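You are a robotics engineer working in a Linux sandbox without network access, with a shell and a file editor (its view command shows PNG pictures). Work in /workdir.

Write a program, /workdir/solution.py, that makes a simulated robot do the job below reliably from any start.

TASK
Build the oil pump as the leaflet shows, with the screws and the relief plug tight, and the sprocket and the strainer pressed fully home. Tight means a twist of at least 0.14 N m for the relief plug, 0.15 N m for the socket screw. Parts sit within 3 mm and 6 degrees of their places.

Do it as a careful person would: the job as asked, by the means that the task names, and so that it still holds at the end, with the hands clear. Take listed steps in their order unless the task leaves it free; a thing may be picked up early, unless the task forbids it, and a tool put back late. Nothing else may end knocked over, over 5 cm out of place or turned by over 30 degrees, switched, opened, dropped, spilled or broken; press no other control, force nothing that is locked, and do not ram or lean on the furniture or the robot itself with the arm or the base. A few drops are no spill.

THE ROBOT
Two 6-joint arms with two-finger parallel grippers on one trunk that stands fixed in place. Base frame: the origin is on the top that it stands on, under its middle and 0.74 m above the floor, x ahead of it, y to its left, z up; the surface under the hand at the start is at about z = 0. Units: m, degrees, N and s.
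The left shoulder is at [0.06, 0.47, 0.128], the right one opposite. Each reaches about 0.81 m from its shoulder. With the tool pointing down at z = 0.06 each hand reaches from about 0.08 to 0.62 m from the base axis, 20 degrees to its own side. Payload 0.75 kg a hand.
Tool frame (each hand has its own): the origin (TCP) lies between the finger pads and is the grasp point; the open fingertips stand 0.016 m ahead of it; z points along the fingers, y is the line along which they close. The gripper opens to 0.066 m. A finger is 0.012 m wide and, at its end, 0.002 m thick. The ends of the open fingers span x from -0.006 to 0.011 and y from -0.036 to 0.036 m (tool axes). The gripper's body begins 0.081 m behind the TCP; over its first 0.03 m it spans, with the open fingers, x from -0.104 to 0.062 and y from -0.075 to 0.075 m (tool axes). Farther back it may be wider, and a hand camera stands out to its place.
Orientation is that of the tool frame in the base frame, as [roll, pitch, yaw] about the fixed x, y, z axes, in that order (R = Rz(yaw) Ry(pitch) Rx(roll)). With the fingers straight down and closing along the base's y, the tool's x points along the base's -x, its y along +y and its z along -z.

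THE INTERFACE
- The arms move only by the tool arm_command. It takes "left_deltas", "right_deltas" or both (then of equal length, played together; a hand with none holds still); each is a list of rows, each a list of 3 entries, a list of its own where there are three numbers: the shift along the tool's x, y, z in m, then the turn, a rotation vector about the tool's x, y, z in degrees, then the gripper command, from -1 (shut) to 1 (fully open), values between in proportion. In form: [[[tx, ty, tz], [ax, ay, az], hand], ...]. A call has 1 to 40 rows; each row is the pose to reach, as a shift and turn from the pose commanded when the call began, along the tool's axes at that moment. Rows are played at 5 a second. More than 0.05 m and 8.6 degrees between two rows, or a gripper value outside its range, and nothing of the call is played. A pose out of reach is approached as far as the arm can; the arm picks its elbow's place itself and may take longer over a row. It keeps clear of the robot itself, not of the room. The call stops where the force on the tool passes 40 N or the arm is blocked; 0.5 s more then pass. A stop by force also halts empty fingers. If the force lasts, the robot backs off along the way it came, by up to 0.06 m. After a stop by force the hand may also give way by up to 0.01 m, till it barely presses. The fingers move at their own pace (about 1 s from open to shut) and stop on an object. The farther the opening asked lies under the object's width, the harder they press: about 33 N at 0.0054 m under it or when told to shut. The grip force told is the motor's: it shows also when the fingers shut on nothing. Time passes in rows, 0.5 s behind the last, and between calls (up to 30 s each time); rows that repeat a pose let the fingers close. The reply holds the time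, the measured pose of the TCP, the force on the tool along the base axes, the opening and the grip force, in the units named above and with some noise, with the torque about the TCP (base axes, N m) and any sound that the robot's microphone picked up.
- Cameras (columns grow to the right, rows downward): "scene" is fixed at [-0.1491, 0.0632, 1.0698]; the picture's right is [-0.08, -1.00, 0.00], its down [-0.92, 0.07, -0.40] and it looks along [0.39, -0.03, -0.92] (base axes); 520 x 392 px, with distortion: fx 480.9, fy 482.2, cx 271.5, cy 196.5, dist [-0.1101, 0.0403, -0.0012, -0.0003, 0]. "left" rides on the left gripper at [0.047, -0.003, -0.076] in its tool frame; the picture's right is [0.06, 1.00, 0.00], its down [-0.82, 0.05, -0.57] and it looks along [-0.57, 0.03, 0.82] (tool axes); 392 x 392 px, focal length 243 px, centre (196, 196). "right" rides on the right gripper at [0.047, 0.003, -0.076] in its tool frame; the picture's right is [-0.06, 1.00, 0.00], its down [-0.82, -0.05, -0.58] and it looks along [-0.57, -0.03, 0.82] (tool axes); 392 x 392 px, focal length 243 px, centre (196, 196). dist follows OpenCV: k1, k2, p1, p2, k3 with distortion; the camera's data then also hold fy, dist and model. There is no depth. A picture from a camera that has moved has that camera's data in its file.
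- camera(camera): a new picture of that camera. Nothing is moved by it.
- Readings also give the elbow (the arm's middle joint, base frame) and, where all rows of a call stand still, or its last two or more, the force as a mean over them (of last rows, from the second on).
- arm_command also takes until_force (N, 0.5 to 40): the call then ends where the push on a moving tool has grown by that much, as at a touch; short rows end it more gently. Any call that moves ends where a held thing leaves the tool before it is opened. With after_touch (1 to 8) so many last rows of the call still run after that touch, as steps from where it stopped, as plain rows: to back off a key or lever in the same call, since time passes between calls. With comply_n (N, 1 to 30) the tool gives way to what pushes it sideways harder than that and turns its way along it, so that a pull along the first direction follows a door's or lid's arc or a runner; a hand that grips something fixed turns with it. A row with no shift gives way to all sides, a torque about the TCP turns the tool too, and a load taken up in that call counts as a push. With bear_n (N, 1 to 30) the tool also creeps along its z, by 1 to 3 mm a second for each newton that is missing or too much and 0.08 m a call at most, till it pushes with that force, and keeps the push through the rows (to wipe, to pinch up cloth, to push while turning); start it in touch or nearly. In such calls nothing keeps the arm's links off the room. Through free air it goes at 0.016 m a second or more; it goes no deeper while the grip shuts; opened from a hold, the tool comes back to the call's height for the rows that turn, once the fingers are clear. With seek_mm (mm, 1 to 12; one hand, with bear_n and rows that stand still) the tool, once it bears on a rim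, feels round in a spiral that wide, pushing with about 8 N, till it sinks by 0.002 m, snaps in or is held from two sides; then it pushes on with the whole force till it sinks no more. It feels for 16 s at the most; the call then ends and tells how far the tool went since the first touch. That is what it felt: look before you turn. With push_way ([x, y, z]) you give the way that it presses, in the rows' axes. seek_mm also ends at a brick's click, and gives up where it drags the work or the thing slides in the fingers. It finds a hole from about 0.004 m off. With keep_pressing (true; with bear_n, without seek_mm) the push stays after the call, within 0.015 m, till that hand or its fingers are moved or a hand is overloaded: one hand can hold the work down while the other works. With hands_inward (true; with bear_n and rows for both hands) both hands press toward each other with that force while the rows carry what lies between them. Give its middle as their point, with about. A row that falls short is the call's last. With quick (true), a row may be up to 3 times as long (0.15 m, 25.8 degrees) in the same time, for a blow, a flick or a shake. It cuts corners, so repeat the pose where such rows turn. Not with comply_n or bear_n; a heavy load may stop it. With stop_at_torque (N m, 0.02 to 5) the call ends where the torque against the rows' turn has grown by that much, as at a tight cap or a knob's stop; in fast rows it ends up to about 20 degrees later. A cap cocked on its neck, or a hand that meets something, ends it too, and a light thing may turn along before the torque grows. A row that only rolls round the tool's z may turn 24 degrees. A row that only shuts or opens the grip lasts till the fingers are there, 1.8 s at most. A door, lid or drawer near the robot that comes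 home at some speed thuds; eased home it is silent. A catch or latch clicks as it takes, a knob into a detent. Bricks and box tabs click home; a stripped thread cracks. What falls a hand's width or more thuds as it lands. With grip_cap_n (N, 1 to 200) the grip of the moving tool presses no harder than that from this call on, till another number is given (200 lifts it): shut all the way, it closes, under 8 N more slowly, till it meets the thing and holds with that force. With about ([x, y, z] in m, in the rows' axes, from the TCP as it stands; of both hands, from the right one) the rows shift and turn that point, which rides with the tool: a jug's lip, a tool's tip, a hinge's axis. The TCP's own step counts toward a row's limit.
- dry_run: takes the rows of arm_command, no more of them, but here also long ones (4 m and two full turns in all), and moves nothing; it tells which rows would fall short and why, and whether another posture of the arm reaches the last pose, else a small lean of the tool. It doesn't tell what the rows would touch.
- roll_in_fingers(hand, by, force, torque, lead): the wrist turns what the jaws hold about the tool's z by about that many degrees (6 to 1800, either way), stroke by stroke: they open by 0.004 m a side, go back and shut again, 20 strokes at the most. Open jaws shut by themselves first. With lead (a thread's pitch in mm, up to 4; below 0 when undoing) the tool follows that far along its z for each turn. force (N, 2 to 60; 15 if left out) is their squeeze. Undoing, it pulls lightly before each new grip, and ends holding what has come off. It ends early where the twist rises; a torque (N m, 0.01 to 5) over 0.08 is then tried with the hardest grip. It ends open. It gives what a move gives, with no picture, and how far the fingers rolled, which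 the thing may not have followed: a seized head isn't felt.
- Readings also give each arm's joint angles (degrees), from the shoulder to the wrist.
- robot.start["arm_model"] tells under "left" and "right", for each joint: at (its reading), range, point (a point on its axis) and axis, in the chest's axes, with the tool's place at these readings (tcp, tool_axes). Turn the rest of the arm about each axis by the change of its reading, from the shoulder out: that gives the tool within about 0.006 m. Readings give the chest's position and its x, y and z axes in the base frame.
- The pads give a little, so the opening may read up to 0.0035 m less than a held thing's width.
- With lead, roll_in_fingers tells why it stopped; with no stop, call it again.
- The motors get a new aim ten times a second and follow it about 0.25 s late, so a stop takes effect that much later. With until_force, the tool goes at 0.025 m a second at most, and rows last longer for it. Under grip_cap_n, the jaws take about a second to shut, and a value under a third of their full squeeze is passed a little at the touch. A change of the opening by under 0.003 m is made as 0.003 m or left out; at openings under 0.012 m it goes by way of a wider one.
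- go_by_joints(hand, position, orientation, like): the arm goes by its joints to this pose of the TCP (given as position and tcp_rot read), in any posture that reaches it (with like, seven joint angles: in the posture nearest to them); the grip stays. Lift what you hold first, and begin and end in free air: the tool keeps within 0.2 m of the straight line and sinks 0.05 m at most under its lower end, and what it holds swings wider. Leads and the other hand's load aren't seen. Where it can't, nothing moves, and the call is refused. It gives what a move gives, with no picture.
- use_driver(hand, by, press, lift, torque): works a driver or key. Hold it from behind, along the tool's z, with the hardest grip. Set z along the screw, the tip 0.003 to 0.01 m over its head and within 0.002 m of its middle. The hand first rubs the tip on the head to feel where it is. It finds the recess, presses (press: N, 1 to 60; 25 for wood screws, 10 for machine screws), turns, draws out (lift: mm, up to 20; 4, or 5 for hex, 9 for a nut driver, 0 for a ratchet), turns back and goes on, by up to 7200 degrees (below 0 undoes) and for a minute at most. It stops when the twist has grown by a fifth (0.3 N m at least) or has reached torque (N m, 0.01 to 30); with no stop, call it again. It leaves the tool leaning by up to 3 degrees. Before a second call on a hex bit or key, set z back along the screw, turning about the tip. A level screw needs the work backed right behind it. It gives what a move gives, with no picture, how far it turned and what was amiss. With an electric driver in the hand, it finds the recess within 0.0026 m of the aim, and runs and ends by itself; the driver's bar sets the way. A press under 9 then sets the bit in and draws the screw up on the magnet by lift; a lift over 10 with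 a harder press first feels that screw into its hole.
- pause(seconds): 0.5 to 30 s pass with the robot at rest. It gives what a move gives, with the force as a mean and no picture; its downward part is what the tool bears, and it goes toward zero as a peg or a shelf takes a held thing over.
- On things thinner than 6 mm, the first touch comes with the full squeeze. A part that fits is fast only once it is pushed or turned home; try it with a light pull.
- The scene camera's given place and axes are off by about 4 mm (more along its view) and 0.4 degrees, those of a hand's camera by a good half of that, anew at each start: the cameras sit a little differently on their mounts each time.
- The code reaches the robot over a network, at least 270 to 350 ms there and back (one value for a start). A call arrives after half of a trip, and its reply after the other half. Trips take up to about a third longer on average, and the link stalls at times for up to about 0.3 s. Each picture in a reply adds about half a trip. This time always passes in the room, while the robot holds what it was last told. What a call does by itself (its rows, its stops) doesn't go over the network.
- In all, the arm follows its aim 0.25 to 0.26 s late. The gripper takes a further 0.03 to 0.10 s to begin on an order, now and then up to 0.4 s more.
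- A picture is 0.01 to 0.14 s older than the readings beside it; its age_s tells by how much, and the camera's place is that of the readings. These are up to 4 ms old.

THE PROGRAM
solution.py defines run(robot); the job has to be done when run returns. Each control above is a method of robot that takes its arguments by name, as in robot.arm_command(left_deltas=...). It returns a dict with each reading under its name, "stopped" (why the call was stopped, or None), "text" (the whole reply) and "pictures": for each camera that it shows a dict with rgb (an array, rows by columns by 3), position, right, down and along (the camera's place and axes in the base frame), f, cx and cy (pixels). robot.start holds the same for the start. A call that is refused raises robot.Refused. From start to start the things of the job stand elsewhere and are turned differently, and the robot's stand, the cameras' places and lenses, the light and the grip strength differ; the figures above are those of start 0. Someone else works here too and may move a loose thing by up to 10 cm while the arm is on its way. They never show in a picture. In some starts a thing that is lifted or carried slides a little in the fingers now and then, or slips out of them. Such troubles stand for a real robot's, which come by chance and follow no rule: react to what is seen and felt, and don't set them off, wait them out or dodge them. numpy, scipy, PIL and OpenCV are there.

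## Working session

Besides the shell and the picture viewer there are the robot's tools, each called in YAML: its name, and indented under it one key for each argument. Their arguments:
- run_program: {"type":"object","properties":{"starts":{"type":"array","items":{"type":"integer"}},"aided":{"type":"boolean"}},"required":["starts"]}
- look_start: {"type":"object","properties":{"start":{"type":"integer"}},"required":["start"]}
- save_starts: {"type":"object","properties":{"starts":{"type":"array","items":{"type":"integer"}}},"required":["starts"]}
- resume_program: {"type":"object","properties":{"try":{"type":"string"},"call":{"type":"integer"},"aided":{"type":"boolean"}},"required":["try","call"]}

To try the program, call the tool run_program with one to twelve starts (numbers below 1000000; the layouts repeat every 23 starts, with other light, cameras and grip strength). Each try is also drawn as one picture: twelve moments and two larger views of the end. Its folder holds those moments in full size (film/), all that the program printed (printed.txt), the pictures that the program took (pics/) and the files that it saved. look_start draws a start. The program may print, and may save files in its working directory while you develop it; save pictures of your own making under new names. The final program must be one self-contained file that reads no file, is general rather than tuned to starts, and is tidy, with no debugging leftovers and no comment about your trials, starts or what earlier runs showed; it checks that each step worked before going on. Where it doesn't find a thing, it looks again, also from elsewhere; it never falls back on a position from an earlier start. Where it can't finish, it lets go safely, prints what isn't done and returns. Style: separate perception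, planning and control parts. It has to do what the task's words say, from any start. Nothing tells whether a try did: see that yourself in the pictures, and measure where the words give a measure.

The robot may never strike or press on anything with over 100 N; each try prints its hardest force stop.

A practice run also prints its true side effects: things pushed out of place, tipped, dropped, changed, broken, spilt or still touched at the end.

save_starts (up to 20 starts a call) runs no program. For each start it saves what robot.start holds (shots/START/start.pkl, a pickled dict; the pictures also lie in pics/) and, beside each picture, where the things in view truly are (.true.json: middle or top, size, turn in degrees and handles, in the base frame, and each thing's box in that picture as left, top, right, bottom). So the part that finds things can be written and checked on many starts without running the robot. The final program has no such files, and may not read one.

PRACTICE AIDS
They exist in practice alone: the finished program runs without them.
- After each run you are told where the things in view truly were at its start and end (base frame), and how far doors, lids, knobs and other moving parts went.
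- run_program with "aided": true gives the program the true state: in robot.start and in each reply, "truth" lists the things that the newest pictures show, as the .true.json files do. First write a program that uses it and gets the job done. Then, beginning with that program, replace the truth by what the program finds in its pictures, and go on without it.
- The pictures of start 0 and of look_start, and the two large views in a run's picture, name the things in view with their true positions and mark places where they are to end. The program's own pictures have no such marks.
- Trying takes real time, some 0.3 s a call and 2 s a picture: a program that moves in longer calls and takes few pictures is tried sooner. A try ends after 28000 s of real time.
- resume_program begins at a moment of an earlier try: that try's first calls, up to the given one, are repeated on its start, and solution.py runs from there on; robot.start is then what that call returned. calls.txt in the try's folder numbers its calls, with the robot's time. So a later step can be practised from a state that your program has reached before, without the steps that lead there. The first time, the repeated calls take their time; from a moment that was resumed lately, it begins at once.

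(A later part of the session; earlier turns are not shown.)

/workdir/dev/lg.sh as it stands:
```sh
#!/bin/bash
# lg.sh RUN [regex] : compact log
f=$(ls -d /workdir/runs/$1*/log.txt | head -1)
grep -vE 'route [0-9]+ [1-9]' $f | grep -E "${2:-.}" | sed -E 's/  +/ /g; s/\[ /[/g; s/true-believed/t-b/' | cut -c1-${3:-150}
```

```bash
cd /workdir; dev/lg.sh 029 'dipped|sought|lowered|pressed|cost|stroke|step|turning|   screw|CHECK|!' 135 | head -120
```

```text
 343 710 screw 1 right cost 1.3 hold [180. -14. -90.] turn 135.0
 368 768 dipped 60.7 [0.34 -0.78 -4.92 -0.59 -0.31 -0.97] F [0.8 4.7 -0.2] open 12.2
 369 770 lowered 49.5 [-0.44 -0.3 0.27 0.03 -0.17 0.13] F [-0.9 -3.4 -1.7] open 11.7
 373 775 screw 1 0.58 21 [-0.33 0.15 -0.81 -0.06 -0.17 -0. ] z 48.69 t-b [0.37 -0.16 1.31] yaw 65.0 (135.2) tilt 0 z [0.05, 0.078]
 373 775 CHECKPOINT screw 1 call 373
 373 775 screw 2 right cost 0.0 hold [180. -0. -75.] turn 330.0
 389 809 dipped 60.7 [0.61 -0.4 -5.97 -0.85 0.1 -0.08] F [0. -2.4 -2.8] open 12.0
 390 812 lowered 49.5 [0.04 0.66 -0.24 -0.05 0.04 -0.01] F [0.3 2.8 -0.9] open 11.7
 394 817 screw 2 0.56 20 [-0.1 0.04 -0.2 -0.01 -0.04 0. ] z 49.3 t-b [0.11 -0.04 -0.3 ] yaw -121.0 (-29.9) tilt 0 z [0.049, 0.077]
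 394 817 CHECKPOINT screw 2 call 394
 394 817 screw 3 right cost 1.13 hold [180. -14. -75.] turn 210.0
 411 852 dipped 60.7 [0.01 -1.3 -5.08 -0.69 0.08 -0.02] F [-1.1 -2.5 -2.6] open 11.7
 412 855 lowered 49.5 [0.19 0.05 0.1 0.04 -0.05 -0.06] F [2.7 9.5 1.4] open 11.7
 416 860 screw 3 0.69 25 [0.05 -0.01 -2.25 0.02 0.03 -0. ] z 47.25 t-b [-0.05 0.02 1.75] yaw 119.0 (-150.1) tilt 0 z [0.049, 0.077]
 416 860 CHECKPOINT screw 3 call 416
 416 860 screw 4 right cost 0.32 hold [180. -0. 180.] turn 75.0
 437 904 dipped 60.7 [-0.27 -1.12 -6.85 -1.24 0.44 0.07] F [0.5 -0.3 -0.4] open 11.5
 438 906 lowered 49.5 [-0.08 0.3 -0.16 0.24 -0.05 -0.19] F [-0.8 -1.7 -1.2] open 11.5
 442 912 screw 4 0.86 31 [0.04 0.03 -0.17 -0.01 0.02 -0. ] z 49.33 t-b [-0.04 -0.03 0.67] yaw -16.0 (74.8) tilt 0 z [0.05, 0.078]
 442 912 CHECKPOINT screw 4 call 442
 443 917 stroke ##...................####.........####...................####......
 443 917 turning screw 1 90.0
 451 934 stroke 89.57 open 11.5 twist 0.01 joints [-0.12 0.03 -0.04 0.09 -0.43 -89.57] z 49.19
 453 935 screw 1 0.56 20 [0.1 -0.11 -0.02 0.06 0.07 -0.01] z 49.17 t-b [-0.11 0.13 -0.17] yaw -24.0 (-0.0) tilt 0 z [0.049, 0.077]
 457 943 stroke 89.45 open 12.0 twist 0.03 joints [-0.09 -0.02 0.03 0.07 -0.5 -89.45] z 48.88
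 459 945 screw 1 0.53 18 [0.03 -0.17 0.37 0.07 0.03 -0. ] z 49.25 t-b [-0.04 0.19 -0.25] yaw -111.0 (-0.0) tilt 0 z [0.049, 0.077]
 463 953 stroke 89.81 open 11.7 twist 0.03 joints [-0.06 0.02 0.01 0.12 -0.08 -89.81] z 48.57
 465 954 screw 1 0.47 17 [0.1 0.06 0.21 -0.03 0.07 -0. ] z 48.77 t-b [-0.11 -0.06 0.23] yaw 161.0 (-0.0) tilt 0 z [0.049, 0.077]
 468 961 stroke 89.27 open 11.7 twist 0.04 joints [-0.02 0.01 0.04 0.03 -0.2 -89.27] z 48.26
 470 963 screw 1 0.58 21 [0.06 -0.15 0.49 0.07 0.04 -0.01] z 48.75 t-b [-0.07 0.17 -0.75] yaw 76.0 (-0.0) tilt 0 z [0.048, 0.076]
 474 971 stroke 89.12 open 11.7 twist 0.03 joints [0.03 0.02 0.02 -0.04 -0.02 -89.12] z 47.95
 476 972 screw 1 0.39 14 [0.1 -0.01 0.14 0. 0.07 -0.01] z 48.08 t-b [-0.12 0.01 -0.08] yaw -15.0 (-0.0) tilt 0 z [0.048, 0.076]
 480 980 stroke 89.61 open 11.7 twist 0.05 joints [-0.05 0.04 -0.01 0.14 0. -89.61] z 47.64
 482 982 screw 1 0.42 15 [0.14 0.02 -0.14 -0.01 0.1 -0. ] z 47.49 t-b [-0.17 -0.02 0.51] yaw -103.0 (-0.0) tilt 0 z [0.048, 0.076]
 485 989 stroke 89.69 open 12.0 twist 0.07 joints [0.01 0.05 -0.02 -0.04 -0.01 -89.69] z 47.32
 487 990 screw 1 0.39 14 [0.11 0.04 0.31 -0.02 0.07 -0. ] z 47.63 t-b [-0.12 -0.04 0.37] yaw 167.0 (-0.0) tilt 0 z [0.048, 0.076]
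 492 1000 stroke 89.8 open 11.7 twist 0.05 joints [-0.05 -0.01 0.09 0.12 -0.35 -89.8 ] z 47.01
 494 1001 screw 1 0.42 15 [0.09 -0.01 0.14 0.01 0.07 -0. ] z 47.15 t-b [-0.11 0.02 -0.15] yaw 78.0 (-0.0) tilt 0 z [0.047, 0.075]
 499 1012 stroke 89.7 open 12.0 twist 0.05 joints [-0.14 0.04 0. 0.11 -0.16 -89.7 ] z 46.7
 501 1013 screw 1 0.42 15 [0.12 0.08 0.24 -0.04 0.08 -0.01] z 46.94 t-b [-0.14 -0.09 0.06] yaw -13.0 (-0.0) tilt 0 z [0.047, 0.075]
 506 1022 stroke 89.64 open 11.7 twist 0.0 joints [-0.1 -0.02 0.02 0.1 -0.36 -89.64] z 46.39
 508 1024 screw 1 0.44 16 [0.14 0.13 0.14 -0.06 0.09 0. ] z 46.53 t-b [-0.16 -0.14 0.47] yaw -101.0 (0.0) tilt 0 z [0.047, 0.075]
 512 1032 stroke 89.4 open 12.0 twist 0.01 joints [-0.01 0.02 0.02 -0.07 -0.23 -89.4 ] z 46.08
 514 1034 screw 1 0.5 18 [0.07 -0.07 0.26 0.03 0.04 -0. ] z 46.34 t-b [-0.08 0.07 -0.34] yaw 168.0 (-0.0) tilt 0 z [0.046, 0.074]
 518 1042 stroke 89.19 open 11.7 twist 0.02 joints [-0.02 0.1 -0.07 -0.14 -0.39 -89.19] z 45.77
 520 1044 screw 1 0.5 18 [0.12 -0.01 -0. 0. 0.09 -0. ] z 45.77 t-b [-0.14 0.01 0.23] yaw 80.0 (-0.0) tilt 0 z [0.046, 0.074]
 524 1052 stroke 90.01 open 12.0 twist 0.01 joints [-0.17 -0. -0. 0.21 -0.24 -90.01] z 45.46
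 526 1053 screw 1 0.5 17 [0.07 -0.14 0.46 0.06 0.05 -0.01] z 45.92 t-b [-0.08 0.15 0.08] yaw -10.0 (-0.0) tilt 0 z [0.046, 0.074]
 531 1064 stroke 89.97 open 11.5 twist -0.01 joints [0.05 0.05 -0.03 -0.06 0. -89.97] z 45.14
 533 1065 screw 1 0.42 15 [0.16 0.03 0.08 -0.02 0.11 -0. ] z 45.23 t-b [-0.19 -0.03 -0.23] yaw -99.0 (-0.0) tilt 0 z [0.045, 0.073]
 537 1074 stroke 89.69 open 12.0 twist -0.0 joints [0.01 0.02 0. -0.09 -0.38 -89.69] z 44.83
 539 1075 screw 1 0.42 15 [0.13 0.02 0.02 -0.01 0.09 -0. ] z 44.85 t-b [-0.15 -0.02 0.15] yaw 169.0 (-0.0) tilt 0 z [0.045, 0.073]
 544 1085 stroke 89.52 open 11.5 twist 0.01 joints [-0.07 0.05 -0.02 0.12 -0.13 -89.52] z 44.52
 546 1087 screw 1 0.59 20 [0.09 -0.14 0.12 0.07 0.07 -0.01] z 44.64 t-b [-0.11 0.15 0.36] yaw 81.0 (-0.0) tilt 0 z [0.045, 0.073]
 548 1092 CHECKPOINT screw 1 tight call 548
 548 1092 stroke ..................................................#########........
 548 1092 turning screw 2 245.0
 557 1110 stroke 244.67 open 11.5 twist 0.01 joints [0.21 0.01 0.07 -0.19 -0.32 -244.67] z 48.65
 559 1112 screw 2 0.56 18 [-0.04 -0. 0.18 -0.01 -0.02 0. ] z 48.83 t-b [0.04 -0. 0.17] yaw -6.0 (0.0) tilt 0 z [0.049, 0.077]
 563 1122 stroke 244.75 open 11.5 twist 0.0 joints [0.03 0.01 0.11 0.18 -0.31 -244.75] z 47.8
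 565 1124 screw 2 0.64 21 [-0.03 0.03 0.12 -0.03 -0.01 0. ] z 47.92 t-b [0.03 -0.04 0.08] yaw 110.0 (0.0) tilt 0 z [0.048, 0.076]
 569 1135 stroke 244.69 open 11.5 twist 0.06 joints [0.13 0.06 0.01 -0. -0.33 -244.69] z 46.95
 571 1136 screw 2 0.59 19 [-0.03 0.02 0.31 -0.02 -0.02 0. ] z 47.26 t-b [0.04 -0.02 -0.26] yaw -134.0 (0.0) tilt 0 z [0.047, 0.075]
 576 1149 stroke 244.5 open 11.7 twist 0.03 joints [0.1 0.05 0.07 -0.02 -0.27 -244.5 ] z 46.1
 578 1150 screw 2 0.58 19 [-0.09 0.11 0.11 -0.06 -0.04 0. ] z 46.21 t-b [0.1 -0.13 -0.21] yaw -16.0 (0.0) tilt 0 z [0.046, 0.074]
 582 1161 stroke 244.56 open 11.7 twist 0.02 joints [0.12 0.04 0.07 -0.06 -0.26 -244.56] z 45.25
 584 1163 screw 2 0.75 27 [-0.16 0.15 -0.09 -0.08 -0.09 0.01] z 45.17 t-b [0.19 -0.17 -0.17] yaw 103.0 (0.0) tilt 0 z [0.045, 0.073]
 587 1173 stroke 244.49 open 11.7 twist 0.04 joints [0.11 0.05 -0.01 -0.08 -0.15 -244.49] z 44.4
 589 1174 screw 2 0.67 24 [-0.17 0.25 0.4 -0.13 -0.09 0. ] z 44.8 t-b [0.19 -0.28 -0.8 ] yaw -137.0 (0.0) tilt 0 z [0.044, 0.072]
 594 1187 stroke 244.59 open 11.7 twist 0.03 joints [0.06 0.09 0.01 0.17 -0.22 -244.59] z 43.55
 596 1188 screw 2 0.55 18 [-0.13 0.23 0.15 -0.12 -0.06 0.01] z 43.7 t-b [0.14 -0.27 0.3 ] yaw -18.0 (0.0) tilt 0 z [0.044, 0.072]
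 601 1201 stroke 244.19 open 11.7 twist 0.07 joints [0.27 0.04 0.05 -0.21 -0.47 -244.19] z 42.71
 603 1202 screw 2 0.67 24 [-0.15 0.24 0.32 -0.13 -0.06 0.01] z 43.03 t-b [0.16 -0.27 -0.03] yaw 103.0 (0.0) tilt 0 z [0.043, 0.071]
 607 1213 stroke 244.14 open 11.5 twist 0.08 joints [-0.03 0.05 0.02 -0.08 0.04 -244.14] z 41.86
 609 1215 screw 2 0.64 23 [-0.18 0.36 0.42 -0.19 -0.06 0. ] z 42.28 t-b [0.19 -0.41 -0.28] yaw -133.0 (0.0) tilt 0 z [0.042, 0.07]
 613 1224 ! left {'stop_at_torque': 0.1} stopped in row 3 (left hand): the torque grew by the amount asked; the commanded pose is now t
 614 1225 stroke 9.79 open 11.5 twist 0.0 joints [-0.01 -0. -0.01 -0.09 0.2 -9.79] z 41.83
 615 1226 step 2.72 twist 0.14 open 11.5
 616 1228 step 2.66 twist 0.09 open 11.5
 617 1229 step 2.93 twist 0.16 open 11.5
 618 1230 step 3.31 twist 0.14 open 11.5
 619 1232 step 2.74 twist 0.07 open 11.5
 620 1233 step 2.88 twist 0.14 open 11.7
 621 1235 step 2.79 twist 0.14 open 11.7
 622 1236 step 3.11 twist 0.16 open 12.0
 625 1239 screw 2 0.39 14 [-0.1 0.21 -0.54 -0.12 -0.03 0.01] z 41.28 t-b [0.11 -0.24 0.72] yaw -137.0 (0.0) tilt 0 z [0.042, 0.07]
 626 1242 CHECKPOINT screw 2 tight call 626
 626 1242 stroke .####..........###...................####..........###.............
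 626 1242 turning screw 3 90.0
 633 1257 stroke 89.66 open 12.2 twist -0.0 joints [0.12 0.04 0.02 0.06 -0.14 -89.66] z 49.19
 635 1258 screw 3 0.37 13 [-0.14 -0.06 -0.45 0.05 -0.06 -0. ] z 48.74 t-b [0.16 0.07 0.26] yaw 29.0 (-0.0) tilt 0 z [0.049, 0.077]
 638 1264 stroke 89.7 open 11.5 twist 0.03 joints [0.2 0.03 0.04 0.02 -0.31 -89.7 ] z 48.88
 640 1266 screw 3 0.5 18 [-0.09 -0.1 -0.48 0.07 -0.04 -0. ] z 48.4 t-b [0.1 0.11 0.6 ] yaw -61.0 (-0.0) tilt 0 z [0.049, 0.077]
 645 1275 stroke 89.49 open 12.2 twist 0.01 joints [0.24 0.01 0.04 0.08 -0.3 -89.49] z 48.57
 647 1277 screw 3 0.44 15 [-0.18 -0.08 -0.57 0.06 -0.08 -0.01] z 48.0 t-b [0.2 0.09 1. ] yaw -152.0 (-0.0) tilt 0 z [0.049, 0.077]
 651 1285 stroke 90.0 open 11.5 twist 0.02 joints [0.26 0.03 0. 0.15 -0.37 -90. ] z 48.25
 653 1286 screw 3 0.5 16 [-0.12 -0.09 -0.49 0.06 -0.05 -0. ] z 47.77 t-b [0.13 0.1 0.23] yaw 118.0 (-0.0) tilt 0 z [0.048, 0.076]
 660 1299 stroke 89.81 open 12.2 twist 0.01 joints [0.18 -0.04 0.04 0.03 -0.24 -89.81] z 47.94
 662 1301 screw 3 0.36 13 [0.03 -0.07 -0.24 0.05 0.01 -0. ] z 47.7 t-b [-0.03 0.08 0.3 ] yaw 28.0 (-0.0) tilt 0 z [0.048, 0.076]
 665 1307 stroke 89.5 open 11.5 twist 0.06 joints [0.21 -0. 0.04 0.07 -0.28 -89.5 ] z 47.63
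 667 1308 screw 3 0.44 15 [-0.16 -0.06 -0.59 0.05 -0.07 -0. ] z 47.04 t-b [0.17 0.08 0.96] yaw -62.0 (-0.0) tilt 0 z [0.048, 0.076]
 670 1315 stroke 89.75 open 12.2 twist 0.02 joints [0.22 -0.02 0.09 0.01 -0.31 -89.75] z 47.32
 672 1316 screw 3 0.43 15 [-0.29 -0.06 -0.46 0.05 -0.14 -0.01] z 46.86 t-b [0.33 0.07 0.14] yaw -152.0 (-0.0) tilt 0 z [0.047, 0.075]
 678 1328 stroke 89.74 open 11.5 twist 0.01 joints [0.17 0. 0.05 0.11 -0.24 -89.74] z 47.01
 680 1329 screw 3 0.41 14 [-0.12 -0.08 -0.51 0.06 -0.06 -0. ] z 46.5 t-b [0.14 0.09 0.5 ] yaw 118.0 (-0.0) tilt 0 z [0.047, 0.075]
 683 1336 stroke 89.33 open 12.2 twist 0.05 joints [0.28 0.05 -0. -0.02 -0.33 -89.33] z 46.7
 685 1337 screw 3 0.5 17 [-0.22 -0.06 -0.5 0.05 -0.1 -0. ] z 46.2 t-b [0.25 0.08 0.8 ] yaw 29.0 (-0.0) tilt 0 z [0.047, 0.075]
 692 1350 stroke 89.6 open 10.6 twist 0.05 joints [0.28 -0.1 0.08 -0.02 -0.31 -89.6 ] z 46.39
 694 1352 screw 3 0.5 16 [-0.27 -0.05 -0.53 0.04 -0.13 -0. ] z 45.86 t-b [0.3 0.06 0.14] yaw -58.0 (-0.0) tilt 0 z [0.046, 0.074]
 698 1360 stroke 89.78 open 12.2 twist 0.06 joints [0.19 0.04 0.03 0.17 -0.3 -89.78] z 46.08
 700 1361 screw 3 0.47 16 [-0.18 -0.05 -0.42 0.04 -0.08 -0. ] z 45.65 t-b [0.2 0.07 0.35] yaw -148.0 (-0.0) tilt 0 z [0.046, 0.074]
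 704 1369 stroke 89.41 open 11.5 twist 0.05 joints [0.15 0.02 0.03 0.17 -0.28 -89.41] z 45.76
 706 1370 screw 3 0.5 18 [-0.3 -0.07 -0.49 0.05 -0.14 -0.01] z 45.28 t-b [0.33 0.08 0.72] yaw 123.0 (-0.0) tilt 0 z [0.046, 0.074]
 709 1377 stroke 89.48 open 12.2 twist 0.08 joints [0.23 0.02 0.03 0.04 -0.3 -89.48] z 45.45
 711 1378 screw 3 0.53 19 [-0.27 -0.02 -0.36 0.01 -0.13 -0. ] z 45.09 t-b [0.3 0.02 -0.09] yaw 33.0 (-0.0) tilt 0 z [0.045, 0.073]
 714 1384 stroke 89.36 open 10.6 twist 0.05 joints [0.12 -0.04 0.1 0.05 -0.23 -89.36] z 45.14
 716 1386 screw 3 0.64 23 [-0.32 -0.05 -0.63 0.04 -0.15 -0. ] z 44.51 t-b [0.35 0.06 0.49] yaw -58.0 (-0.0) tilt 0 z [0.045, 0.073]
 721 1396 stroke 89.53 open 12.2 twist 0.02 joints [0.21 0.01 0.06 0.05 -0.3 -89.53] z 44.83
 723 1397 screw 3 0.44 16 [0. -0.06 -0.49 0.05 -0. -0. ] z 44.35 t-b [-0. 0.08 0.65] yaw -148.0 (-0.0) tilt 0 z [0.045, 0.073]
 726 1404 stroke 89.76 open 11.5 twist 0.02 joints [0.14 0.02 0.01 0.23 -0.24 -89.76] z 44.52
```

```bash
cd /workdir && wc -l src/* dev/*
```

```text
    13 src/00_head.py
   131 src/10_geom.py
    93 src/20_shape.py
   165 src/30_things.py
    58 src/35_parts.py
    91 src/40_view.py
   153 src/45_fit.py
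    39 src/55_bench.py
    71 src/60_chain.py
    63 src/62_calibration.py
   218 src/65_arm.py
    47 src/67_eye.py
   164 src/70_planner.py
   217 src/80_hand.py
    69 src/90_job.py
    17 dev/an1.py
    30 dev/an10.py
    21 dev/an2.py
    34 dev/an3.py
     8 dev/an4.py
    18 dev/an5.py
    10 dev/an6.py
    11 dev/an7.py
    27 dev/an8.py
    15 dev/an9.py
    56 dev/ba0.py
    31 dev/base0.py
     6 dev/build.sh
    58 dev/cal.py
    56 dev/cal1.py
    53 dev/cal2.py
    56 dev/cal3.py
     5 dev/e1.py
     6 dev/e2.py
     7 dev/ed.py
    24 dev/exp1.py
    23 dev/exp10.py
    17 dev/exp11.py
    11 dev/exp12.py
    14 dev/exp13.py
    14 dev/exp14.py
    10 dev/exp15.py
    10 dev/exp16.py
    18 dev/exp17.py
     8 dev/exp18.py
    14 dev/exp19.py
    42 dev/exp2.py
    18 dev/exp20.py
    11 dev/exp21.py
    33 dev/exp3.py
    25 dev/exp4.py
    27 dev/exp5.py
    16 dev/exp6.py
    43 dev/exp7.py
    14 dev/exp8.py
    24 dev/exp9.py
    28 dev/kin.py
    12 dev/leads.py
    29 dev/leads2.py
     4 dev/lg.sh
    17 dev/lib.py
    28 dev/mont.py
    68 dev/rec.py
   131 dev/scrap.py
    10 dev/see.py
  2860 total
```

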